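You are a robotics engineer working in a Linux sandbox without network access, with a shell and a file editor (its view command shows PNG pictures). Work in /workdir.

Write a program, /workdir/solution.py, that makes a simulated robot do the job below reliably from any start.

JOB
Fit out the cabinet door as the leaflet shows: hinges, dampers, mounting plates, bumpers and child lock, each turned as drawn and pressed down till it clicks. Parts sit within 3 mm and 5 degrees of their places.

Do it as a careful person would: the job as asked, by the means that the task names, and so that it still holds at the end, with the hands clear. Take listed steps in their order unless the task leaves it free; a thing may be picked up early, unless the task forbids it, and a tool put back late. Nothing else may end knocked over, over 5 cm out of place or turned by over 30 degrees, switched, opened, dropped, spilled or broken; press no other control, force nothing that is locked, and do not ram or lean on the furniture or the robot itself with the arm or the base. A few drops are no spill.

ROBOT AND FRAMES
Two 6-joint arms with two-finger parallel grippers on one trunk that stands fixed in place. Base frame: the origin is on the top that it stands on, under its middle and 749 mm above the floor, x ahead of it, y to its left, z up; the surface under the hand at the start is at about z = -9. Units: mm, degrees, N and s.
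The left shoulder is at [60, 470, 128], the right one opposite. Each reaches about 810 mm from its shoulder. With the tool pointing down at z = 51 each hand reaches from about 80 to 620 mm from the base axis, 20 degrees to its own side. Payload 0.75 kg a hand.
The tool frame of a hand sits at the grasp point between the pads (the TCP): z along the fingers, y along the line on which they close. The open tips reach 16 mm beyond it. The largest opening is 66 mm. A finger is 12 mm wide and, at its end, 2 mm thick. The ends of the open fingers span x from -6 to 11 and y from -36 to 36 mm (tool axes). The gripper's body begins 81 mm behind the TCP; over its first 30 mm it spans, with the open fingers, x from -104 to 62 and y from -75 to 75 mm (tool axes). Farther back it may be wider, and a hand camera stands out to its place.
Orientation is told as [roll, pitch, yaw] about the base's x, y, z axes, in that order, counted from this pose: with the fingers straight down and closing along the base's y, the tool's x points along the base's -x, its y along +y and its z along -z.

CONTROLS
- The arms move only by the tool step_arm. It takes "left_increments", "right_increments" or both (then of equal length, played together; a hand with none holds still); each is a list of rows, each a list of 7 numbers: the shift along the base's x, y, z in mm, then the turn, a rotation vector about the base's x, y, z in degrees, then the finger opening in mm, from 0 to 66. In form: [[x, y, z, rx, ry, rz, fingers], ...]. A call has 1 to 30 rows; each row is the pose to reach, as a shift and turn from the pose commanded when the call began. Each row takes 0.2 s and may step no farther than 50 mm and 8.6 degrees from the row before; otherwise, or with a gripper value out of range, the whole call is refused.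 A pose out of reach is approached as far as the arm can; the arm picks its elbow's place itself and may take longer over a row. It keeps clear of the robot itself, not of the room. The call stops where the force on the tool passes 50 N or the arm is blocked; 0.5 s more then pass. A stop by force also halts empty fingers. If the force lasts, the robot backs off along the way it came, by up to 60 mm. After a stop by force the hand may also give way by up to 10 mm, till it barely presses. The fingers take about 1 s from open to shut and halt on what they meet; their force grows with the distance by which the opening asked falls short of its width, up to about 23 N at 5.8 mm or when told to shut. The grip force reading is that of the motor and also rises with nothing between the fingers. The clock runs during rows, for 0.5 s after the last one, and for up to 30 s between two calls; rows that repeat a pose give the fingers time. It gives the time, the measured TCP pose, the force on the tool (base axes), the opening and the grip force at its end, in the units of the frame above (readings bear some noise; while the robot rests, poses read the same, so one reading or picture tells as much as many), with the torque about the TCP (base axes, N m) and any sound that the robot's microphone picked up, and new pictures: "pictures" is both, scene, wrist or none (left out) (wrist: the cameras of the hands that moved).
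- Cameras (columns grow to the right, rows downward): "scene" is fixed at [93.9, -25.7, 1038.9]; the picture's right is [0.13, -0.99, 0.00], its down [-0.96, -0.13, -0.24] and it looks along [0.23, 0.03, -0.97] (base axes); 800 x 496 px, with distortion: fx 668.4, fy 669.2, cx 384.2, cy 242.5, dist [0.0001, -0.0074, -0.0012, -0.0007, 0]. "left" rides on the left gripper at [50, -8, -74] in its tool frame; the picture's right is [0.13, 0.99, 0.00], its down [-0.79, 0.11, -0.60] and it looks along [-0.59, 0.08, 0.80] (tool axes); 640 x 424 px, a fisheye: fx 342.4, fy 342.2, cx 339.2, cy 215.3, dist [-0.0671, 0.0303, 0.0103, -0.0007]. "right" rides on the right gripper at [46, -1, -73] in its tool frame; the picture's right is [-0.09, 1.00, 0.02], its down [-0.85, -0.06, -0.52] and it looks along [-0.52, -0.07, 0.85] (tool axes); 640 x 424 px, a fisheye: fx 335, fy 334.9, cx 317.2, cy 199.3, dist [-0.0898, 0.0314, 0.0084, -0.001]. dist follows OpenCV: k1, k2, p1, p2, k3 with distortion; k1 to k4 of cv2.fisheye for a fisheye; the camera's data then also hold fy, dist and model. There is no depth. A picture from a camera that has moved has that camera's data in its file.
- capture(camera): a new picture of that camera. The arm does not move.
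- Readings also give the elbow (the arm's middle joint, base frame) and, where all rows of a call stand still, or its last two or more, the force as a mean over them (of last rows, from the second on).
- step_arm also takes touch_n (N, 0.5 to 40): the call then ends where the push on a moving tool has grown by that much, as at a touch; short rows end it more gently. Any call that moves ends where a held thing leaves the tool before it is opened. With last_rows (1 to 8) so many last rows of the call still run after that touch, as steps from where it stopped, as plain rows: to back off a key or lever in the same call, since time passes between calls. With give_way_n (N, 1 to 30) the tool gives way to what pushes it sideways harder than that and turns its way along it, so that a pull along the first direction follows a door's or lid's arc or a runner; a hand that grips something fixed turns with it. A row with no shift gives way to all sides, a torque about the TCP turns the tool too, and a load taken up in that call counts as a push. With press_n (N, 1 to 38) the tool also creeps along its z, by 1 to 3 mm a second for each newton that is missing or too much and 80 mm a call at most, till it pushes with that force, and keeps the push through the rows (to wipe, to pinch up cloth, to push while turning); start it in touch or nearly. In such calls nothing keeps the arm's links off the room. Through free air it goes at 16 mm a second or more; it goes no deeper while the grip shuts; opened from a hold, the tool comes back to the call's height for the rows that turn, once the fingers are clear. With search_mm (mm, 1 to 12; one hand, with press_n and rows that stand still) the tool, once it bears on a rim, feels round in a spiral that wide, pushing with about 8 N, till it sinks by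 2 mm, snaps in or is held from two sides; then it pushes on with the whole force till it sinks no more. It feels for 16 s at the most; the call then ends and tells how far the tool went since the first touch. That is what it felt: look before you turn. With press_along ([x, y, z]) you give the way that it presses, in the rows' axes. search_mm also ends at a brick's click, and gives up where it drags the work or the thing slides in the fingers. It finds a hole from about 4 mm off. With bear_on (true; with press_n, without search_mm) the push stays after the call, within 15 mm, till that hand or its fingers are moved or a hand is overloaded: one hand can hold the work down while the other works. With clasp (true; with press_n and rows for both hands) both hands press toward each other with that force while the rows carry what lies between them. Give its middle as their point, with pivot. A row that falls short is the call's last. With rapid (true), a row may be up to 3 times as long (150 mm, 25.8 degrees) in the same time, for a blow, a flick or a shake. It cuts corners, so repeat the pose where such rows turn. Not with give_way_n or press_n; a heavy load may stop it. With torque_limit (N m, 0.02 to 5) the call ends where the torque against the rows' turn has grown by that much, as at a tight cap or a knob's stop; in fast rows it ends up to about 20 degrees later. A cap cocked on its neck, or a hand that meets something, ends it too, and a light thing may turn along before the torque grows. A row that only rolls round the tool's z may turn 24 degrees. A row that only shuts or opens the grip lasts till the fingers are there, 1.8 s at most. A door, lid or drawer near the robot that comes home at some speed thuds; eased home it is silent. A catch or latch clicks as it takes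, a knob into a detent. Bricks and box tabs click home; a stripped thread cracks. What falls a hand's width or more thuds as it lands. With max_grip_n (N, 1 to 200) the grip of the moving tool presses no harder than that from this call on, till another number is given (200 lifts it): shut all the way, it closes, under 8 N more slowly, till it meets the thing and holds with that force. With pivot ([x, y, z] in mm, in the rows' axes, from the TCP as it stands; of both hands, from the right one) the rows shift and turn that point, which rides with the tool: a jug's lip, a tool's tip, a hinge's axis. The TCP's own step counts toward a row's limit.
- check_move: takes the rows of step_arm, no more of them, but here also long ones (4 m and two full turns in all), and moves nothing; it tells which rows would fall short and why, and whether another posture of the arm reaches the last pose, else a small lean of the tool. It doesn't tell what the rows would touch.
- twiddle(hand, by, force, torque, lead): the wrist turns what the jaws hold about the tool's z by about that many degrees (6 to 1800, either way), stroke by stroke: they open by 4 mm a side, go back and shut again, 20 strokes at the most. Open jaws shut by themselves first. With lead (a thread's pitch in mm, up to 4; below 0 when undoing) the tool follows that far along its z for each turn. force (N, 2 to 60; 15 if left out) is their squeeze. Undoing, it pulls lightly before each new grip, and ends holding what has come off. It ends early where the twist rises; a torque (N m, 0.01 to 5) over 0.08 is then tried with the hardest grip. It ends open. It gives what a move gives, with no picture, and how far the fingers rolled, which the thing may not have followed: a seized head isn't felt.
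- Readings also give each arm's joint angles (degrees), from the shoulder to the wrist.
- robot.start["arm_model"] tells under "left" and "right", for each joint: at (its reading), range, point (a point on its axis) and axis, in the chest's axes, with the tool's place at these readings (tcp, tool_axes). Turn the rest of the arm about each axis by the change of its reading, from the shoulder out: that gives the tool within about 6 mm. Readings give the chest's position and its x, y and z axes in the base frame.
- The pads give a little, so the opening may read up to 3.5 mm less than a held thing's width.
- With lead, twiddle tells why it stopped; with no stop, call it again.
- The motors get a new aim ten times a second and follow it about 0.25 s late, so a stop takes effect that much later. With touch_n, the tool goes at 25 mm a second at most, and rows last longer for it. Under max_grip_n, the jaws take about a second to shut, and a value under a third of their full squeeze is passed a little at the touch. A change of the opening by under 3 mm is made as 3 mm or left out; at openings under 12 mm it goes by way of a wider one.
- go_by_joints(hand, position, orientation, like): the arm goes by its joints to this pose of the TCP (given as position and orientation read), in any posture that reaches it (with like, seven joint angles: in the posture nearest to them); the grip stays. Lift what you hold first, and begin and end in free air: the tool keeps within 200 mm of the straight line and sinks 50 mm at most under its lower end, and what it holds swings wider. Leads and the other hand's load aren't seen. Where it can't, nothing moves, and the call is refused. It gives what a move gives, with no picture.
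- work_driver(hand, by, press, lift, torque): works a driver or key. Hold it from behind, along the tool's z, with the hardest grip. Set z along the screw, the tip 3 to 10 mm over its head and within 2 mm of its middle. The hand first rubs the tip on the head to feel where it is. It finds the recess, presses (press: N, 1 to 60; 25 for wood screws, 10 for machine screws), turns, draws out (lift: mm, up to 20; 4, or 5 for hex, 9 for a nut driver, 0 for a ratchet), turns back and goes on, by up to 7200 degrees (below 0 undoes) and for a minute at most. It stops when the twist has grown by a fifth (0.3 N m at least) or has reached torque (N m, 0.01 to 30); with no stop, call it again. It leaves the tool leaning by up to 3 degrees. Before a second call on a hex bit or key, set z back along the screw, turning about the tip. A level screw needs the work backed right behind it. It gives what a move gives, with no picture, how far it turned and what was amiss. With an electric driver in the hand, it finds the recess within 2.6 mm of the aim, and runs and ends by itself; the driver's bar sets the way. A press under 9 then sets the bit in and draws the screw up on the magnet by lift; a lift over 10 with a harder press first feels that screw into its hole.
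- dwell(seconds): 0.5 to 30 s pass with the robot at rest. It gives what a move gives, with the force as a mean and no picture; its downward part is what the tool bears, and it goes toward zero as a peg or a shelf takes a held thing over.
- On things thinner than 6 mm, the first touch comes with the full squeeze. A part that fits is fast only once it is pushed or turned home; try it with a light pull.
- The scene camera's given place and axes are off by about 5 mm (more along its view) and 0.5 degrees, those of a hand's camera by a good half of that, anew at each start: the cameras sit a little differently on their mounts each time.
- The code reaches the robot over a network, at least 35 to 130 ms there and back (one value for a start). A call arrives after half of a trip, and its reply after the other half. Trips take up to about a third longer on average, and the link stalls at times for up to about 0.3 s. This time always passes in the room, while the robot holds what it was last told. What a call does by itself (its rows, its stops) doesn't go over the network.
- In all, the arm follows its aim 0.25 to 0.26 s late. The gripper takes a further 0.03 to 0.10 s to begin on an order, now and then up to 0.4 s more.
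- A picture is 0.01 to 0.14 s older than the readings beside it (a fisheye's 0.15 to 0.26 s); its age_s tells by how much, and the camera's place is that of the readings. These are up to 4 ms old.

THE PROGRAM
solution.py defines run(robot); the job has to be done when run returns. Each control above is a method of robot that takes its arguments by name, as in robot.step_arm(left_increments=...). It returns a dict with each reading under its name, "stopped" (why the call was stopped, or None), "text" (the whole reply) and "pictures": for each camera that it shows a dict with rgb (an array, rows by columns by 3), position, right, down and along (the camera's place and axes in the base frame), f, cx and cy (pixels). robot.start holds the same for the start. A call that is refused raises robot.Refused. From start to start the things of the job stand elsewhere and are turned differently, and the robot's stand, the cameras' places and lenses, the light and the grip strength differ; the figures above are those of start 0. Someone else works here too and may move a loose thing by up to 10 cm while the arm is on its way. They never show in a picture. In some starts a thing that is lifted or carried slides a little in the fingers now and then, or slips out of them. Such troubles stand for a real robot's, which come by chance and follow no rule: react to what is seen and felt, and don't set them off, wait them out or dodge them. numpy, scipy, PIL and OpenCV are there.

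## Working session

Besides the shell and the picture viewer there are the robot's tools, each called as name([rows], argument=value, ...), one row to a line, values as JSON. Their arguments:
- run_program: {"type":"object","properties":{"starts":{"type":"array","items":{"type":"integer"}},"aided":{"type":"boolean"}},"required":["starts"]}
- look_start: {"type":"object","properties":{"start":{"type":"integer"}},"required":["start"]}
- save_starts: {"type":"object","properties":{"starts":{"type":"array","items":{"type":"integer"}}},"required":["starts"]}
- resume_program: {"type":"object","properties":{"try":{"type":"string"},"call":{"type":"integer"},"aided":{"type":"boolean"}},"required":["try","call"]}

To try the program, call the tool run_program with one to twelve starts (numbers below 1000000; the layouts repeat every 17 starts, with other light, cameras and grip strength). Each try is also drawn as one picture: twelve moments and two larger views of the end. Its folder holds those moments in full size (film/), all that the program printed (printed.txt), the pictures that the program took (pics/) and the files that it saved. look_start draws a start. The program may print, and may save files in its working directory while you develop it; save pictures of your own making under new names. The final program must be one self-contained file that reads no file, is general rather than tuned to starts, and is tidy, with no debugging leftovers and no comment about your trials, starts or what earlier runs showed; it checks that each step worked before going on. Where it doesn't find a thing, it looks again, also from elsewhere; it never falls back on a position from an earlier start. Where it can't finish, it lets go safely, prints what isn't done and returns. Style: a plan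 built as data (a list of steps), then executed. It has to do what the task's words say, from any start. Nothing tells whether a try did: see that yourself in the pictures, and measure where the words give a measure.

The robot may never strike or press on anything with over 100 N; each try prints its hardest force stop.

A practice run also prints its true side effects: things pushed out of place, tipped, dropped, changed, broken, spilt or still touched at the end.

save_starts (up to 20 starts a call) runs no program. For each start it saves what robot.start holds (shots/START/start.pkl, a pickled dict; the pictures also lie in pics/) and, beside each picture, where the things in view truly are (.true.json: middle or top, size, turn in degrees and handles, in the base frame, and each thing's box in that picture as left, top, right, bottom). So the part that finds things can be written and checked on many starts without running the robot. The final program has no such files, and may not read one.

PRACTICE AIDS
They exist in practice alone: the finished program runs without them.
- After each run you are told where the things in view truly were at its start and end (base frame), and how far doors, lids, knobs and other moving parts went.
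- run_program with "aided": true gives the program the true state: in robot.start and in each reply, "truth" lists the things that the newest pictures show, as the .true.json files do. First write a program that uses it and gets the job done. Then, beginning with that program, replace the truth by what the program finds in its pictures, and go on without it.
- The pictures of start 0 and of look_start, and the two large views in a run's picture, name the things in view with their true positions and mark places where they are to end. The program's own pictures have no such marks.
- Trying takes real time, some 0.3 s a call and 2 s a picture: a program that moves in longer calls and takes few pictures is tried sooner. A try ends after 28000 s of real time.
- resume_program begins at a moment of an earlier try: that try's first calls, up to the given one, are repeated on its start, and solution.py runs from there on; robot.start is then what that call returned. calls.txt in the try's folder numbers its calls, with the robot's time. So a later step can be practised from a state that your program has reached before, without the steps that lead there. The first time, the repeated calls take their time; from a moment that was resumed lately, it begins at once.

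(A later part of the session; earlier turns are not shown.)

```bash
cd /workdir && cat src/50_kinematics.py src/60_arm.py src/70_world.py
```

```text
# ---------------------------------------------------------------- arm model and its calibration

SIDES = {"left": -1.0, "right": 1.0}
TOOL_DOWN = np.diag([-1.0, 1.0, -1.0])


def read_tool(reply, side):
    rotation = Rotation.from_euler("xyz", reply[side + "_orientation"], degrees=True).as_matrix()
    return pose(rotation @ TOOL_DOWN, reply[side + "_position"])


class Linkage:
    """The six joints of one arm (degrees), with the elbow up and the wrist bent downward."""

    UPPER, FORE, HAND, SPAN, CRANK = 305.9, 300.0, 199.8, 600.2, 11.3
    LOW = np.array([-100, -45, 27, -125, 14, -168.0])
    HIGH = np.array([120, 66, 166, 125, 119, 168.0])

    def __init__(self, side):
        self.sign = SIDES[side]
        self.shoulder = np.array([60, -470 * self.sign, 128.0])

    def chain(self, q):
        """The tool's pose, and a point and the direction of each joint's axis."""
        waist = turn(Z, self.sign * q[0])
        elbow = self.shoulder + waist @ turn(Y, q[1] + self.CRANK)[:, 2] * self.UPPER
        forearm = waist @ turn(Y, q[1] + q[2]) @ turn(Z, self.sign * q[3])
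        wrist = elbow + forearm[:, 2] * self.FORE
        hand = forearm @ turn(Y, q[4]) @ turn(Z, self.sign * q[5])
        points = [self.shoulder, self.shoulder, elbow, wrist, wrist, wrist]
        axes = [self.sign * Z, waist[:, 1], waist[:, 1], self.sign * forearm[:, 2], forearm[:, 1], self.sign * hand[:, 2]]
        return pose(hand, wrist + hand[:, 2] * self.HAND), np.array(points), np.array(axes)

    def tool(self, q):
        return self.chain(q)[0]

    def jacobian(self, q, point=(0, 0, 0)):
        """Millimetres and degrees that a point of the tool moves for a degree of each joint."""
        T, points, axes = self.chain(q)
        return np.c_[np.radians(np.cross(axes, apply(T, point) - points)), axes].T

    def joints(self, T, longest=UPPER + FORE - 1e-6):
        wrist = T[:3, 3] - T[:3, 2] * self.HAND - self.shoulder
        reach = np.clip(np.linalg.norm(wrist), 50, longest)
        waist = np.degrees(np.arctan2(wrist[1], wrist[0]))
        bend = np.degrees(np.arccos((reach ** 2 - self.UPPER ** 2 - self.FORE ** 2) / (2 * self.UPPER * self.FORE)))
        lift = np.degrees(np.arccos((reach ** 2 + self.UPPER ** 2 - self.FORE ** 2) / (2 * self.UPPER * reach)))
        upper = angle(wrist, Z) - lift
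        hand = (turn(Z, waist) @ turn(Y, upper + bend)).T @ T[:3, :3]
        roll, pitch, spin = np.degrees([np.arctan2(hand[1, 2], hand[0, 2]), np.arccos(np.clip(hand[2, 2], -1, 1)),
                                        np.arctan2(hand[2, 1], -hand[2, 0])])
        return np.array([self.sign * waist, upper - self.CRANK, bend + self.CRANK,
                         self.sign * roll, pitch, self.sign * spin])

    def margin(self, q):
        """Degrees left to the nearest limit."""
        return min((q - self.LOW).min(), (self.HIGH - q).min())


@dataclass
class Sighting:
    """A slab's pose in a hand camera, measured at one posture and assumed scale."""
    side: str
    joints: np.ndarray
    slab: str
    relative: np.ndarray
    scale: float
    information: np.ndarray
    linear: tuple = None


class Calibration:
    """Least-squares estimate of the arms' errors, the things' scale and the slabs' places on the table."""

    def __init__(self, start):
        self.blocks, self.sightings = {}, []
        self.values, self.expected, self.spreads = np.zeros((3, 0))
        self.linkages = {side: Linkage(side) for side in SIDES}
        self.mounts = {}
        for side in SIDES:
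            picture = start["pictures"][side]
            axes = Rotation.from_matrix(np.array([picture[k] for k in ("right", "down", "along")]).T).as_matrix()
            self.mounts[side] = inverse(read_tool(start, side)) @ pose(axes, picture["position"])
            self.declare(side + " joints", np.zeros(6), [1.5, 1.5, 1.5, 3, 3, 4])
            self.declare(side + " stand", np.zeros(5), [4, 4, 2, 0.006, 0.006])
            self.declare(side + " mount", np.zeros(6), [0.2, 0.2, 0.4, 0.002, 0.002, 0.001])
        self.declare("table", [-5], [15])
        self.declare("scale", [1], [0.06])

    def declare(self, name, expected, spreads):
        self.blocks[name] = np.arange(len(expected)) + len(self.values)
        self.values = np.r_[self.values, expected]
        self.expected = np.r_[self.expected, expected]
        self.spreads = np.r_[self.spreads, spreads]

    def __getitem__(self, name):
        return self.values[self.blocks[name]]

    def stand(self, side):
        shoulder, error = self.linkages[side].shoulder, self[side + " stand"]
        return nudged(pose(None, shoulder), np.r_[error, 0]) @ pose(None, -shoulder)

    def tool(self, side, joints):
        """The tool's true pose at these joint readings."""
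        return self.stand(side) @ self.linkages[side].tool(joints + self[side + " joints"])

    def joints(self, side, T):
        """The joint readings that put the tool truly at T."""
        return self.linkages[side].joints(inverse(self.stand(side)) @ T) - self[side + " joints"]

    def mount(self, side):
        return nudged(np.eye(4), self[side + " mount"]) @ self.mounts[side]

    def slab(self, name):
        x, y, yaw = self[name]
        return pose(turn(Z, yaw), (x, y, self["table"][0]))

    def _error(self, sighting):
        camera = self.tool(sighting.side, sighting.joints) @ self.mount(sighting.side)
        seen = pose(sighting.relative[:3, :3], sighting.relative[:3, 3] * self["scale"][0] / sighting.scale)
        return offset_of(self.slab(sighting.slab), camera @ seen)

    def _linearise(self, sighting):
        names = [sighting.side + end for end in (" joints", " stand", " mount")] + ["table", "scale", sighting.slab]
        index = np.concatenate([self.blocks[name] for name in names])
        error, columns = self._error(sighting), []
        for i in index:
            self.values[i] += 1e-4
            columns.append((self._error(sighting) - error) / 1e-4)
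            self.values[i] -= 1e-4
        slopes = np.array(columns).T
        sighting.linear = index, slopes, error - slopes @ self.values[index]

    def add(self, side, joints, slab, camera, fit, scale):
        noise = np.linalg.inv(stiffness(0.25, 0.08, inverse(fit.pose) @ camera))
        information = fit.information @ np.linalg.inv(np.eye(6) + noise @ fit.information)
        self.sightings.append(Sighting(side, joints, slab, inverse(camera) @ fit.pose, scale, information))
        early = sum(s.side == side for s in self.sightings) <= 12
        for robust in (False, True, True):
            for sighting in self.sightings[0 if early else -1:]:
                self._linearise(sighting)
            self._solve(robust)

    def _solve(self, robust):
        matrix, vector = np.diag(self.spreads ** -2), self.expected * self.spreads ** -2
        for sighting in self.sightings:
            index, slopes, constant = sighting.linear
            error = slopes @ self.values[index] + constant
            weighted = slopes.T @ sighting.information / (1 + robust * (error @ sighting.information @ error) / 20)
            matrix[np.ix_(index, index)] += weighted @ slopes
            vector[index] -= weighted @ constant
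        self.values = np.linalg.solve(matrix, vector)


# ---------------------------------------------------------------- moving an arm

class Trouble(Exception):
    """A step did not go as planned."""


class Arm:
    """One arm, moved by its true pose; its soft joints are led by their sag and friction."""

    GAINS = np.radians([43, 265, 227, 78, 37, 10.4]) * 1000      # N mm per degree

    def __init__(self, robot, side, calibration):
        self.robot, self.side, self.calibration = robot, side, calibration
        self.linkage = calibration.linkages[side]
        self.reply = robot.start
        self.aim = read_tool(robot.start, side)
        self.opening = 66.0
        self.load = None
        self.ways = np.ones(6)
        self.learnt = {1: np.zeros(6), -1: np.zeros(6)}

    @property
    def joints(self):
        return self.linkage.joints(read_tool(self.reply, self.side))

    @property
    def tool(self):
        return self.pose_at(self.joints)

    @property
    def gap(self):
        return self.reply[self.side + "_finger_gap"]

    @property
    def force(self):
        return np.array(self.reply[self.side + "_wrist_force"])

    def solve(self, T):
        return self.calibration.joints(self.side, T)

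    def pose_at(self, q):
        return self.calibration.tool(self.side, q)

    def raised(self, q, height):
        """The posture with the tool that much higher, drawn in where the arm is too short for it."""
        T = shifted(self.linkage.tool(q), height * Z)
        return np.clip(self.linkage.joints(T, self.linkage.SPAN), self.linkage.LOW, self.linkage.HIGH)

    def anchor(self):
        """Makes the commanded pose known, by commanding one outright just above the present one."""
        self.aim = shifted(read_tool(self.reply, self.side), 12 * Z)
        orientation = Rotation.from_matrix(self.aim[:3, :3] @ TOOL_DOWN).as_euler("xyz", degrees=True)
        self.reply = self.robot.go_by_joints(hand=self.side, position=self.aim[:3, 3].tolist(),
                                             orientation=orientation.tolist(),
                                             like=self.reply[self.side + "_joint angles"])

    def settle(self):
        """Lets the arm's swinging die down."""
        for _ in range(5):
            before, self.reply = self.tool, self.robot.dwell(seconds=0.5)
            if apart(before, self.tool)[0] < 0.6:
                return

    def lead(self, q, ways):
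        """Degrees by which each joint's command has to lead it while it moves that way."""
        T, points, axes = self.linkage.chain(q)
        weights = [(1, 8, points[1:3].mean(0)), (2, 10, points[2:4].mean(0)), (4, 8, apply(T, -110 * Z))]
        load = sum((np.arange(6) <= last) * weight * (np.cross(centre - points, -Z) * axes).sum(1) / 1000
                   for last, weight, centre in weights)
        sag = load * [0, 0.145, 0.145, 0.65, 0.55, 0]
        friction = abs(load) * [0, 0.065, 0.05, 0, 0, 0] + [0.24, 0.2, 0.17, 0.06, 0.08, 0.2]
        return ways * friction - sag + np.where(ways > 0, self.learnt[1], self.learnt[-1])

    def send(self, aims, **options):
        """Commands a row for each of these joint aims."""
        poses = [self.linkage.tool(q) for q in aims]
        for first in range(0, len(poses), 30):
            batch = poses[first:first + 30]
            rows = [np.r_[T[:3, 3] - self.aim[:3, 3], np.degrees(rotvec(T[:3, :3] @ self.aim[:3, :3].T)),
                          self.opening].tolist() for T in batch]
            self.reply = self.robot.step_arm(**{self.side + "_increments": rows}, **options)
            self.aim = batch[-1]
            if self.reply["stopped"]:
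                self.aim = read_tool(self.reply, self.side)
                raise Trouble(f"the {self.side} arm stopped: {self.reply['stopped']}")

    def between(self, start, end, mm=40, degrees=7):
        """Evenly spaced postures after start, up to end, in steps that a row may take."""
        for count in itertools.count(1):
            steps = np.linspace(start, end, count + 1)
            poses = [self.linkage.tool(q) for q in steps]
            if all(np.less(apart(a, b), (mm, degrees)).all() for a, b in zip(poses, poses[1:])):
                return list(steps[1:])

    def follow(self, postures, mm=40, learn=False, **options):
        """Moves through these postures; what it misses the last one by can improve the lead."""
        aims, before = [self.linkage.joints(self.aim)], self.joints
        for q in postures:
            moving = abs(q - before) > 0.03
            self.ways = np.where(moving, np.sign(q - before), self.ways)
            aims += self.between(aims[-1], q + self.lead(q, self.ways), mm)
            before = q
        self.send(aims[1:] + aims[-1:] * learn, **options)
        for way, learnt in self.learnt.items():
            learnt += (learn & moving & (self.ways == way)) * 0.4 * np.clip(before - self.joints, -0.4, 0.4)

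    def slide(self, T, mm=12, **options):
        """Moves the tool along a straight line."""
        start, step = self.tool, offset_of(T, self.tool)
        count = 1 + int(np.linalg.norm(step[:3]) / mm)
        self.follow([self.solve(nudged(start, step * (i + 1) / count)) for i in range(count)], 25, **options)

    def grip(self, opening, **options):
        self.opening = float(np.clip(opening, 0, 66))
        self.send([self.linkage.joints(self.aim)] * 3, **options)

    def strain(self, q, force, point):
        """Degrees by which the joints give way while the tool pushes with this force at a point of its own."""
        return np.degrees(force @ self.linkage.jacobian(q, point)[:3]) / self.GAINS


# ---------------------------------------------------------------- the work place

@dataclass(eq=False)
class Thing:
    """Something on the table; the pose of an arm's load is in the tool frame."""
    kind: str
    shape: Shape
    pose: np.ndarray

    @property
    def centre(self):
        return apply(self.pose, self.shape.centre)

    def gaps(self, cloud, far=25.0):
        """Distance to each of these balls, up to far."""
        local, gaps = (cloud[:, :3] - self.pose[:3, 3]) @ self.pose[:3, :3], np.full(len(cloud), far)
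        near = (abs(local - self.shape.centre) - self.shape.half).max(1) - cloud[:, 3] < far
        if near.any():
            gaps[near] = np.minimum(self.shape.distance(local[near]) - cloud[near, 3], far)
        return gaps

    def hides(self, points, eye):
        back = inverse(self.pose)
        return self.shape.hides(apply(back, points), apply(back, eye), 0)


@functools.cache
def finger_screen(gap):
    return Shape(fingers(gap) + finger_roots(gap), spacing=30)


def placed(cloud, T):
    return np.c_[apply(T, cloud[:, :3]), cloud[:, 3]]


class World:
    """What is known of the table, and the ways of looking at it and of moving over it."""

    CRUISE = 122.0

    def __init__(self, robot):
        self.robot = robot
        self.calibration = Calibration(robot.start)
        self.arms = [Arm(robot, side, self.calibration) for side in SIDES]
        self.slabs, self.parts = {}, []
        stands = [[rod((10, 0, -20), (10, 0, 900), 60, "black")]]
        stands += [[rod((60, y, -20), (60, y, top), radius, "black") for top, radius in ((170, 78), (9, 98))] for y in (-470, 470)]
        self.fixtures = [Thing("robot", Shape(solids, spacing=500), np.eye(4)) for solids in stands]
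        self.scale, self.shapes = 0.0, {}
        self.refresh()

    @property
    def table(self):
        return self.calibration["table"][0]

    @property
    def door(self):
        return next((slab for slab in self.slabs.values() if slab.kind == "door"), None)

    @property
    def things(self):
        return [*self.slabs.values(), *self.parts, *self.fixtures]

    def refresh(self):
        """Takes over the calibration's newest scale and places."""
        if abs(self.calibration["scale"][0] - self.scale) > 4e-4:
            self.scale = self.calibration["scale"][0]
            self.shapes = {kind: nominal_shape(kind).scaled(self.scale) for kind in MODELS}
        for name, slab in self.slabs.items():
            slab.shape, slab.pose = self.shapes[slab.kind], self.calibration.slab(name)

    def add_slab(self, kind, T):
        name = f"{kind} {len(self.calibration.blocks)}"
        self.calibration.declare(name, [T[0, 3], T[1, 3], heading(T)], [60, 60, 20])
        self.slabs[name] = Thing(kind, self.shapes[kind], T)
        return name

    def name_of(self, slab):
        return next(name for name in self.slabs if self.slabs[name] is slab)

    def look(self, arm):
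        arm.settle()
        picture = self.robot.capture(camera=arm.side)["pictures"][arm.side]
        return self.posed(View(picture, arm.side, arm.joints, arm.gap))

    def posed(self, view):
        """The view, with its camera placed by the newest calibration."""
        view.tool = self.calibration.tool(view.side, view.joints)
        view.camera = view.tool @ self.calibration.mount(view.side)
        view.screens = [(finger_screen(round(view.gap)), view.tool, 1.0)]
        return view

    def screened(self, view, *exposed):
        """The view with all the known things but these as screens."""
        things = [thing for thing in self.things if thing not in exposed]
        return view.varied(screens=view.screens + [(thing.shape, thing.pose, 0.3) for thing in things])

    def sight(self, view, name, fit):
        """Feeds a slab's fit to the calibration."""
        self.calibration.add(view.side, view.joints, name, view.camera, fit, self.scale)
        self.refresh()
        self.posed(view)

    def floor(self, places):
        """The height of the table or slab at each place."""
        heights = np.full(np.shape(places)[:-1], self.table)
        for slab in self.slabs.values():
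            local = (np.asarray(places)[..., :2] - slab.pose[:2, 3]) @ slab.pose[:2, :2]
            for solid in slab.shape.solids:
                low, high = solid.points.min(0), solid.points.max(0)
                inside = ((local > low[:2]) & (local < high[:2])).all(-1)
                heights = np.maximum(heights, self.table + high[2] * inside)
        return heights

    def gaps(self, cloud):
        """Distance from each ball of a cloud to the table and to all that stands on it."""
        return np.min([cloud[:, 2] - cloud[:, 3] - self.table] + [thing.gaps(cloud) for thing in self.things], axis=0)

    def clearance(self, cloud):
        return self.gaps(cloud).min()

    def nearest_arm(self, place):
        return min(self.arms, key=lambda arm: np.linalg.norm(arm.linkage.shoulder - place))

    def lacking(self):
        """The kinds of part, largest first, of which one is not accounted for."""
        known = [thing.kind for thing in self.things + [arm.load for arm in self.arms if arm.load]]
        return [kind for kind, count in COUNTS.items() if known.count(kind) < count]

    @staticmethod
    def cloud(arm):
        """The hand with its load, in the tool frame."""
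        hand = hand_cloud(round(max(arm.gap, arm.opening)))
        return hand if arm.load is None else np.vstack([hand, placed(arm.load.shape.cloud, arm.load.pose)])

    def aloft(self, arm, q, height):
        """The posture, raised till all of the hand is that high over the table."""
        cloud = self.cloud(arm)
        for _ in range(4):
            lack = self.table + height - (apply(arm.pose_at(q), cloud[:, :3])[:, 2] - cloud[:, 3]).min()
            q = arm.raised(q, lack) if lack > 2 else q
        return q

    def route(self, arm, goal, height, by_home):
        start, end = self.aloft(arm, arm.joints, height), self.aloft(arm, goal, height)
        stops = [start, end]
        if by_home:
            stops[1:1] = [np.r_[q[0], -15, 105, 0, 90, q[5]] for q in stops]
        across = [self.aloft(arm, q, height) for a, b in itertools.pairwise(stops) for q in arm.between(a, b, 38, 6.5)]
        climbs = []
        for low, high in ((arm.joints, start), (goal, end)):
            rise = arm.pose_at(high)[2, 3] - arm.pose_at(low)[2, 3]
            climbs.append([arm.raised(low, h) for h in np.arange(22, rise, 22)])
        return climbs[0] + [start] + across + climbs[1][::-1] + [goal]

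    def travel(self, arm, goal):
        """Moves to a posture over the tops of the things."""
        cloud = self.cloud(arm)

        def room(postures):
            return min(self.clearance(placed(cloud, arm.pose_at(q))) for q in postures)

        needed = min(15, room([arm.joints, goal]) - 3)
        if apart(arm.tool, arm.pose_at(goal))[0] < 150 and room(arm.between(arm.joints, goal, 12, 5)) >= 22:
            return arm.follow([goal], 30)
        for height, by_home in ((self.CRUISE, False), (self.CRUISE + 60, False), (self.CRUISE, True)):
            postures = self.route(arm, goal, height, by_home)
            if room(postures) >= needed:
                return arm.follow(postures, 46)
        raise Trouble(f"the {arm.side} arm has no free way")

    def park(self, arm):
        self.travel(arm, np.array([-5.0, -15, 105, 0, 90, 0]))
```

```bash
cd /workdir && cat src/72_calibrate.py src/74_survey.py src/76_parts.py
```

```text
# ---------------------------------------------------------------- finding the door and calibrating on it

def fit_mount(calibration, views):
    """Corrects a hand camera's place on its bracket by where it sees the open fingers."""
    side, shape = views[0].side, Shape(fingers(views[0].gap))
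    shape.lengths[shape.points[:, 2] < -38] = 0
    views = [view.varied(camera=calibration.mounts[side], screens=[]) for view in views]
    fits = [fit_shape(shape, pose(None, (x, y, 0)), views, stiffness(4, 0.4), (20, 12, 6, 3, 2), np.eye(4))
            for x in (-4, 0, 4) for y in (-4, 0, 4)]
    calibration.mounts[side] = inverse(max(fits, key=lambda fit: fit.score).pose) @ calibration.mounts[side]


def door_guesses(world, view):
    """Poses that the door may have, by each blue patch of its label's size."""
    red, _, blue = np.log(view.smooth + 8).transpose(2, 0, 1)
    blueness = cv2.GaussianBlur(blue - red, (0, 0), 1.5)
    mask = cv2.morphologyEx(blueness, cv2.MORPH_TOPHAT, np.ones((71, 71))) > 0.3
    mask = cv2.morphologyEx((mask & (blueness > 0.1)).astype(np.uint8), cv2.MORPH_CLOSE, np.ones((5, 5)))
    for outline in cv2.findContours(mask, cv2.RETR_EXTERNAL, cv2.CHAIN_APPROX_NONE)[0]:
        points = view.on_plane(outline[:, 0], world.table + 16)[:, :2].astype(np.float32)
        centre, size, yaw = cv2.minAreaRect(points)
        if 52 < max(size) < 92 and 16 < min(size) < 36 and cv2.contourArea(points) > 0.65 * size[0] * size[1]:
            for flip in (0, 180):
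                yield pose(turn(Z, yaw + flip + 90 * (size[1] > size[0])), (*centre, world.table)) @ pose(None, 2 * Y)


def spot_door(world, view):
    """The door's fit in one picture, from its label alone."""
    fits = [Fit(np.eye(4))]
    for T in door_guesses(world, view):
        for depth in (-0.08, 0, 0.08):
            guess = shifted(T, depth * (T[:3, 3] - view.eye))
            fits.append(fit_shape(world.shapes["door"], guess, [view], stiffness(25, 5), (24, 16, 10, 6, 3, 2), T))
    return max(fits, key=lambda fit: fit.support)


def viewpoint(world, arm, target, distance, yaw, lean=0.0, roll=0.0, row=18.0):
    """The tool's pose to look at a target; yaw counts from the arm's own direction, row from the fingers'."""
    outward = target - arm.linkage.shoulder
    rotation = turn(Z, np.degrees(np.arctan2(outward[1], outward[0]))) @ turn(Y, -lean) @ turn(X, roll) @ turn(Z, yaw) @ TOOL_DOWN
    aim = world.calibration.mount(arm.side)[:3, 3] + distance * turn(Y, -row)[:, 2]
    return pose(rotation, target - rotation @ aim)


def resight(world, view):
    """Improves the calibration with each slab that shows well in a view."""
    for name, slab in world.slabs.items():
        views = [world.screened(view, slab)]
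        if Trace(slab.shape, slab.pose, views[0], 2).weights.sum() > 60:
            fit = fit_shape(slab.shape, slab.pose, views, stiffness((1, 1, 0.2), (0.05, 0.05, 0.15)), (8, 5, 3))
            fit = fit_shape(slab.shape, fit.pose, views, stiffness(6, 1.5), (2, 2))
            if fit.score > 0.5:
                world.sight(view, name, fit)


def calibrate(world, arm):
    """Finds the door and learns the arm's errors by looking at it from many postures."""
    stances = [(300, 0, 10, 0), (250, 80, 0, 0), (270, 100, 30, 20), (230, 20, 25, 30),
               (340, -20, 35, 0), (230, -30, 20, -30), (270, -110, 30, -15), (250, -75, 0, 0)]
    views = []

    def look(target, stance):
        q = arm.solve(viewpoint(world, arm, np.array(target), *stance))
        world.travel(arm, world.aloft(arm, arm.raised(q, 0), world.CRUISE + 15))
        views.append(world.look(arm))
        return views[-1]

    places = [(320, 20, 0), (220, 0, 0), (420, 0, 0), (320, -200 * SIDES[arm.side], 0)]
    for target in [world.door.centre] + places if world.door else places:
        view = look(target, stances[0])
        fit_mount(world.calibration, views)
        fit = spot_door(world, world.posed(view))
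        if fit.score > 0.6 and fit.support > 80:
            break
    else:
        raise Trouble("the door is not to be seen")
    name = world.name_of(world.door) if world.door else world.add_slab("door", fit.pose)
    for stance in stances[1:]:
        look(fit.pose[:3, 3], stance)
    fit_mount(world.calibration, views)
    for view in map(world.posed, views):
        door = world.door
        guess = swung(door.shape, door.pose, view)
        fits = [spot_door(world, view), fit_shape(door.shape, guess, [view], stiffness(10, 3), (12, 8, 5, 3, 2))]
        fit = max((fit for fit in fits if apart(fit.pose, door.pose)[1] < 20), key=lambda fit: fit.support, default=None)
        if fit and fit.score > 0.55:
            world.sight(view, name, fit)
    return views


def overflight(world, arm):
    """Pictures from above of all of the table that the arm reaches."""
    rings = [(520, (70, 48, 26)), (425, (8, 32, 56, 80)), (320, (82, 54, 26, -2)), (215, (-4, 38, 80))]
    views = []
    for radius, bearings in rings:
        for bearing in bearings:
            facing = turn(Z, bearing * SIDES[arm.side])
            place = np.r_[(arm.linkage.shoulder + radius * facing[:, 0])[:2], world.table + 200]
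            T = pose(facing @ turn(Y, 6) @ TOOL_DOWN, place)
            if world.clearance(placed(world.cloud(arm), T)) >= 25:
                world.travel(arm, arm.raised(arm.solve(T), 0))
                views.append(world.look(arm))
    return views


# ---------------------------------------------------------------- finding the boards and the leaflet

class Chart:
    """A grid over the table; its rows run along y and its columns along x."""

    CELL = 2.0

    def __init__(self, low=(0, -620), high=(680, 620)):
        self.places = np.stack(np.meshgrid(*(np.arange(a, b, self.CELL) for a, b in zip(low, high))), -1)

    def points(self, heights):
        return np.dstack([self.places, heights * np.ones(self.places.shape[:2])])

    def over(self, thing, margin):
        """The cells on a thing's footprint."""
        local = apply(inverse(thing.pose), self.points(thing.centre[2])) - thing.shape.centre
        return (abs(local) - thing.shape.half).max(2) < margin

    def edges(self, views, height, feature):
        """The edges that the views agree on at one height, as vectors of twice their normal's angle."""
        points, total, count = self.points(height), 0, 0.5
        for view in views:
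            seen = view.sees(points.reshape(-1, 3)).reshape(*points.shape[:2], 1)
            image = feature(np.log(view.colours(view.project(points)) + 8))
            slope = np.atleast_3d(cv2.Sobel(image, -1, 1, 0) + 1j * cv2.Sobel(image, -1, 0, 1))
            doubled = (slope ** 2).mean(2) / ((abs(slope) ** 2).mean(2) + 0.05)
            total, count = total + seen * np.dstack([doubled.real, doubled.imag]), count + seen
        return (total / count).astype(np.float32)

    def match(self, edges, points, tangents, yaws):
        """The place and yaw at which an outline agrees best with the edges, and how well."""
        half = int(np.linalg.norm(points[:, :2], axis=1).max() / self.CELL) + 2
        padded, results = np.pad(edges, ((half, half), (half, half), (0, 0))), []
        for yaw in yaws:
            cells = ((points @ turn(Z, yaw).T)[:, :2] / self.CELL).round().astype(int) + half
            doubled = 2 * (np.arctan2(tangents[:, 1], tangents[:, 0]) + np.radians(yaw + 90))
            template = np.zeros((2 * half + 1, 2 * half + 1, 2), np.float32)
            template[cells[:, 1], cells[:, 0]] = np.c_[np.cos(doubled), np.sin(doubled)] / len(points)
            _, merit, _, (column, row) = cv2.minMaxLoc(cv2.matchTemplate(padded, template, cv2.TM_CCORR))
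            results.append((merit, pose(turn(Z, yaw), (*self.places[row, column], 0))))
        return max(results, key=lambda result: result[0])


def find_leaflet(world, views):
    """The leaflet as a wedge that leans back from the long edge between paper and table, which the door may hide."""
    chart = Chart((world.door.centre[0], -400), (720, 400))
    edges = chart.edges(views, world.table + 1, lambda image: image[..., 2] - image[..., 0])
    edges[chart.over(world.door, 8)] = 0
    line = np.arange(-195, 196, 3.0)[:, None] * Y
    _, T = chart.match(edges, line, np.tile(Y, (len(line), 1)), np.arange(-25, 25, 0.5))
    ends = [-225, 225, *apply(inverse(T) @ world.door.pose, world.door.shape.corners)[:, 1]]
    wedge = Solid([(x, y, z) for y in ends for x, z in ((-4, 0), (220, 0), (175, 270), (220, 270))], "white")
    return Thing("leaflet", Shape([wedge], spacing=500), shifted(T, world.table * Z))


def find_boards(world, views):
    """Adds the boards that show in the views and are not known yet."""
    chart, shape, top = Chart(), world.shapes[BOARDS[0]], BOARD_TOP * world.scale
    edges = chart.edges(views, world.table + top, lambda image: image)
    rim = (abs(shape.points[:, 2] - top) < 0.1) & ~shape.flat
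    while kinds := set(BOARDS) - {slab.kind for slab in world.slabs.values()}:
        for slab in world.slabs.values():
            edges[chart.over(slab, 4)] = 0
        _, T = chart.match(edges, shape.points[rim], shape.tangents[rim], np.arange(0, 180, 1.5))
        T = shifted(T, world.table * Z)
        near = best_views(views, apply(T, shape.corners), 8)
        fits = {(kind, flip): fit_shape(world.shapes[kind], T @ pose(turn(Z, flip)), near, stiffness((5, 5, 1), (0.2, 0.2, 3)), (6, 3, 2))
                for kind in sorted(kinds) for flip in (0, 180)}
        (kind, _), fit = max(fits.items(), key=lambda item: item[1].score)
        if fit.score < 0.45:
            return
        world.add_slab(kind, fit.pose)


def best_views(views, points, count):
    """The views that show most of the points from nearest by."""
    merits = [view.sees(points).mean() / np.linalg.norm(view.eye - points.mean(0)) ** 2 for view in views]
    return [views[i] for i in np.argsort(merits)[::-1][:count] if merits[i] > 0]


# ---------------------------------------------------------------- finding the parts

def plain_pixels(world, view):
    """The pixels in which only a bare, level face should show."""
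    rays = view.rays(np.mgrid[:view.rgb.shape[0]:2, :view.rgb.shape[1]:2][::-1].reshape(2, -1).T)
    depths = (world.table - view.eye[2]) / np.minimum(rays[:, 2], -1e-3)
    plain = rays[:, 2] < -0.6
    for thing in world.things:
        back = inverse(thing.pose)
        depth, material = thing.shape.cast(apply(back, view.eye), rays @ back[:3, :3].T)
        bare = np.isin(material, ("white", "wood")) & (thing in world.slabs.values())
        plain, depths = plain & (bare | (depth > depths)), np.minimum(depth, depths)
    points = view.eye + rays * depths[:, None]
    heights = points[:, 2].reshape(view.rgb[::2, ::2].shape[:2])
    level = cv2.morphologyEx(heights, cv2.MORPH_GRADIENT, np.ones((3, 3))) < 0.2
    plain = (plain & view.sees(points)).reshape(heights.shape) & level
    return cv2.erode(plain.astype(np.float32), np.ones((3, 3)))


def oddness(world, views, chart):
    """How much detail all the views show on each cell of a face that should be bare."""
    points = chart.points(world.floor(chart.places) + 6).reshape(-1, 3)
    total, count = np.zeros((2, len(points)))
    for view in views:
        image, plain = np.log(view.smooth[::2, ::2] + 10), plain_pixels(world, view)
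        image = np.dstack([2.5 * image - 1.5 * image.mean(2, keepdims=True), np.ones_like(plain)]) * plain[..., None]
        fine, broad = (cv2.GaussianBlur(image, (0, 0), sigma) + 1e-6 for sigma in (0.8, 2.5))
        detail = np.minimum(np.linalg.norm(fine / fine[..., 3:] - broad / broad[..., 3:], axis=2), 0.5)
        maps = cv2.GaussianBlur(np.dstack([detail * plain, plain]), (0, 0), 2.5)
        index = np.flatnonzero(unit(view.eye - points)[:, 2] > 0.65)
        index = index[world.screened(view).sees(points[index])]
        column, row = (view.project(points[index]) / 2).round().astype(int).T
        detail, share = maps[row, column].T
        weight = share * (250 / np.linalg.norm(view.eye - points[index], axis=1)) ** 4
        total[index] += weight * np.log(0.01 + detail / (share + 1e-3))
        count[index] += weight
    usual = np.median(total[count > 0.3] / count[count > 0.3])
    on_robot = (points[:, 0] < 180) & (abs(points[:, 1]) > 350)
    odd = (np.maximum(total - usual * count, 0) / (count + 0.15) * ~on_robot).reshape(chart.places.shape[:2])
    return cv2.morphologyEx(odd, cv2.MORPH_TOPHAT, np.ones((31, 31)))


def odd_spots(world, chart, odd, radius):
    """Places within reach where something of that radius stands out, and the larger holes; each with its oddness."""
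    size = round(1.4 * radius / chart.CELL)
    ring = cv2.circle(np.zeros((2 * size + 1, 2 * size + 1), np.uint8), (size, size), size, 1)
    odd = cv2.GaussianBlur(odd, (0, 0), 0.3 * (radius - 6) / chart.CELL)
    merits = odd - 0.7 * cv2.dilate(odd, ring)
    reach = np.min([np.linalg.norm(chart.places - arm.linkage.shoulder[:2], axis=2) for arm in world.arms], axis=0)
    peaks = (odd == cv2.dilate(odd, np.ones((11, 11)))) & (merits > 0.15) & (reach < 680)
    spots = sorted(zip(merits[peaks], chart.places[peaks]), key=lambda spot: -spot[0])[:12]
    spots += [(0, apply(slab.pose, hole.centre)[:2])
              for slab in world.slabs.values() for hole in slab.shape.holes if hole.radius > 9.8 * world.scale]
    return [(merit, np.r_[place, world.floor(place) + 6]) for merit, place in spots]


RESTS = {
    "hinge": [Z, (0, 0.94, -0.33), (0, 1, 0.05), (0, -0.98, 0.19), (0.77, -0.64, 0), (-0.77, -0.64, 0)],
    "damper": [Z, Y, X, -X, -Z, (0, -0.95, 0.3)],
    "plate": [Z, Y, (0, -0.79, -0.61), (0, -0.91, 0.41)],
    "bumper": [Z, Y, -Z, (0, 0.8, 0.6)],
    "lock": [Z, Y, -Y, X, -X, (0.87, 0, -0.5), (-0.87, 0, -0.5), (0, -0.92, -0.38)],
}


def resting(up):
    """The shortest rotation that brings this direction of a part to the top."""
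    return turn(X, 180) if up[2] < -0.999 else turn(unit(np.cross(up, Z)), angle(np.array(up), Z))


class Patch:
    """The edges around a place in one view, by direction, for trying outlines at many shifts at once."""

    BINS = 8

    def __init__(self, view, centre, radius, shifts):
        self.view, self.middle = view, view.project(centre)
        self.step = 1.2 * view.focal[0] / np.linalg.norm(centre - view.eye)
        moves = ((view.project(centre + shifts) - self.middle) / self.step).round().astype(int)
        reach, self.half = abs(moves).max(), round(1.3 * radius) + 4
        self.moves, size = moves + reach, self.half + reach
        pixels = self.middle + self.step * np.mgrid[-size:size + 1, -size:size + 1].T
        dx, dy = ((view.colours(pixels + way) - view.colours(pixels - way)) / 2 for way in 1.2 * np.eye(2))
        floor = 0.035 * view.colours(pixels).mean(2) + view.grain
        ways = np.arange(self.BINS) * np.pi / self.BINS
        energy = np.array([((np.cos(way) * dx + np.sin(way) * dy) ** 2).sum(2) for way in ways], np.float32)
        strength = energy / (energy + floor.astype(np.float32) ** 2 + 4 * np.roll(energy, self.BINS // 2, axis=0))
        strength = np.array([(layer + cv2.dilate(layer, np.ones((3, 3)))) / 2 for layer in strength])
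        self.windows = np.lib.stride_tricks.sliding_window_view(strength, (2 * reach + 1,) * 2, (1, 2))

    def merits(self, shape, T):
        """How well the shape's edges agree with the picture's at each shift."""
        trace = Trace(shape, T, self.view, 0)
        cells = ((trace.pixels - self.middle) / self.step).round().astype(int) + self.half
        column, row = np.clip(cells, 0, self.windows.shape[1] - 1).T
        way = (np.arctan2(*trace.normals.T[::-1]) / np.pi * self.BINS).round().astype(int) % self.BINS
        total = np.tensordot(trace.weights.astype(np.float32), self.windows[way, row, column], 1)
        return total[self.moves[:, 1], self.moves[:, 0]] - 0.45 * trace.weights.sum()


def pose_guesses(world, kind, spot, views, radius):
    """Poses of a part near a spot, likeliest first."""
    shape = world.shapes[kind]
    across = np.arange(-radius, radius + 1, 1.5)
    places = np.array([p for p in itertools.product(across, across) if np.hypot(*p) <= radius])
    floors = world.floor(spot[:2] + places)
    base = world.floor(spot[:2])
    heights = np.arange(max(floors.min() - 12, world.table), floors.max() + 7, 3)
    shifts = np.array([(*place, height - base) for height in heights for place in places])
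    patches = [Patch(view.varied(screens=view.screens[:1]), np.r_[spot[:2], base + shape.half.min()], shape.radius, shifts)
               for view in views]
    guesses = []
    for up in RESTS[kind]:
        for yaw in range(0, 1 if kind == "bumper" and abs(up[2]) == 1 else 360, 15):
            rotation = turn(Z, yaw) @ resting(up)
            T = pose(rotation, np.r_[(spot - rotation @ shape.centre)[:2], base - (shape.corners @ rotation[2]).min()])
            merits = sum(patch.merits(shape, T) for patch in patches)
            guesses.append((merits.max(), shifted(T, shifts[merits.argmax()])))
    return [T for _, T in sorted(guesses, key=lambda guess: -guess[0])]


def without_rims(world, view):
    """The view with the rims of the slabs' holes blanked, which could pass for round parts."""
    mask = view.field.astype(np.uint8)
    for slab in world.slabs.values():
        for hole in slab.shape.holes:
            for ring in (hole.points[:, 2] > hole.centre[2], hole.points[:, 2] < hole.centre[2]):
                pixels = view.project(apply(slab.pose, hole.points[ring])).round().astype(np.int32)
                cv2.polylines(mask, [cv2.convexHull(pixels)], True, 0, 4)
    return view.varied(field=mask > 0)


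def recognise(world, kind, spot, views, radius=None):
    """The best fit of such a part near a spot, among those that rest on something."""
    shape, best = world.shapes[kind], Fit(pose(None, spot))
    around = spot + np.array(list(itertools.product((-9, 9), (-9, 9), (0, 12))))
    views = [without_rims(world, view) for view in best_views([world.screened(view) for view in views], around, 4)]
    if len(views) > 1:
        for T in pose_guesses(world, kind, spot, views, radius or 7 + shape.radius / 2)[:8]:
            fit = fit_shape(shape, T, views, stiffness(3, 10), (6, 4, 2))
            gaps = world.gaps(placed(shape.cloud, fit.pose))
            if fit.merit > best.merit and gaps.min() < 2.5 and np.mean(gaps < -2) < 0.08:
                best = fit
    return best


def close_views(world, spot, height):
    """Pictures of a spot from all round, with the hand at least that high over the table."""
    arm = world.nearest_arm(spot)
    if arm.load is None:
        arm.opening = 66.0
    cloud, postures = world.cloud(arm), []
    around = spot + np.array(list(itertools.product((-6, 0, 6), (-6, 0, 6), (0,))))
    for yaw in (-130, -45, 45, 130):
        choices = []
        for twist, lean, roll in itertools.product((0, -25, 25), (0, -15, 15, 35), (0, -15, 15)):
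            for distance in (165, 190, 215, 245, 280):
                T = viewpoint(world, arm, spot, distance, yaw + twist, lean, roll, 26 if arm.load is None else 10)
                eye, q = apply(T, world.calibration.mount(arm.side)[:3, 3]), arm.solve(T)
                hand = placed(cloud, T)
                if arm.linkage.margin(q) > 1 and hand[:, 2].min() > world.table + height and world.clearance(hand) > 22:
                    hidden = np.any([thing.hides(around, eye) for thing in world.things], axis=0).mean()
                    slant = abs(angle(eye - spot, Z) - 27)
                    choices.append((distance + 120 * hidden + 1.5 * slant + 0.4 * np.abs([twist, lean, roll]).sum(), q))
                    break
        postures += [q for _, q in sorted(choices, key=lambda choice: choice[0])[:1]]
    views = []
    for q in sorted(postures, key=lambda q: q[5] * -np.sign(arm.joints[5])):
        world.travel(arm, q)
        views.append(world.look(arm))
    return views


def find_parts(world, views):
    """Adds the lacking parts that the views show plainly; returns the doubtful spots, likeliest first."""
    chart, doubts = Chart(), []
    for kind in world.lacking():
        for odd, spot in odd_spots(world, chart, oddness(world, views, chart), world.shapes[kind].radius):
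            if kind in world.lacking():
                fit = recognise(world, kind, spot, views)
                if fit.merit > 12 and kind != "bumper":
                    world.parts.append(Thing(kind, world.shapes[kind], fit.pose))
                else:
                    doubts.append((fit.merit + 8 * odd, kind, spot))
    return [(m, kind, spot) for m, kind, spot in sorted(doubts, key=lambda doubt: -doubt[0]) if kind in world.lacking()]
```

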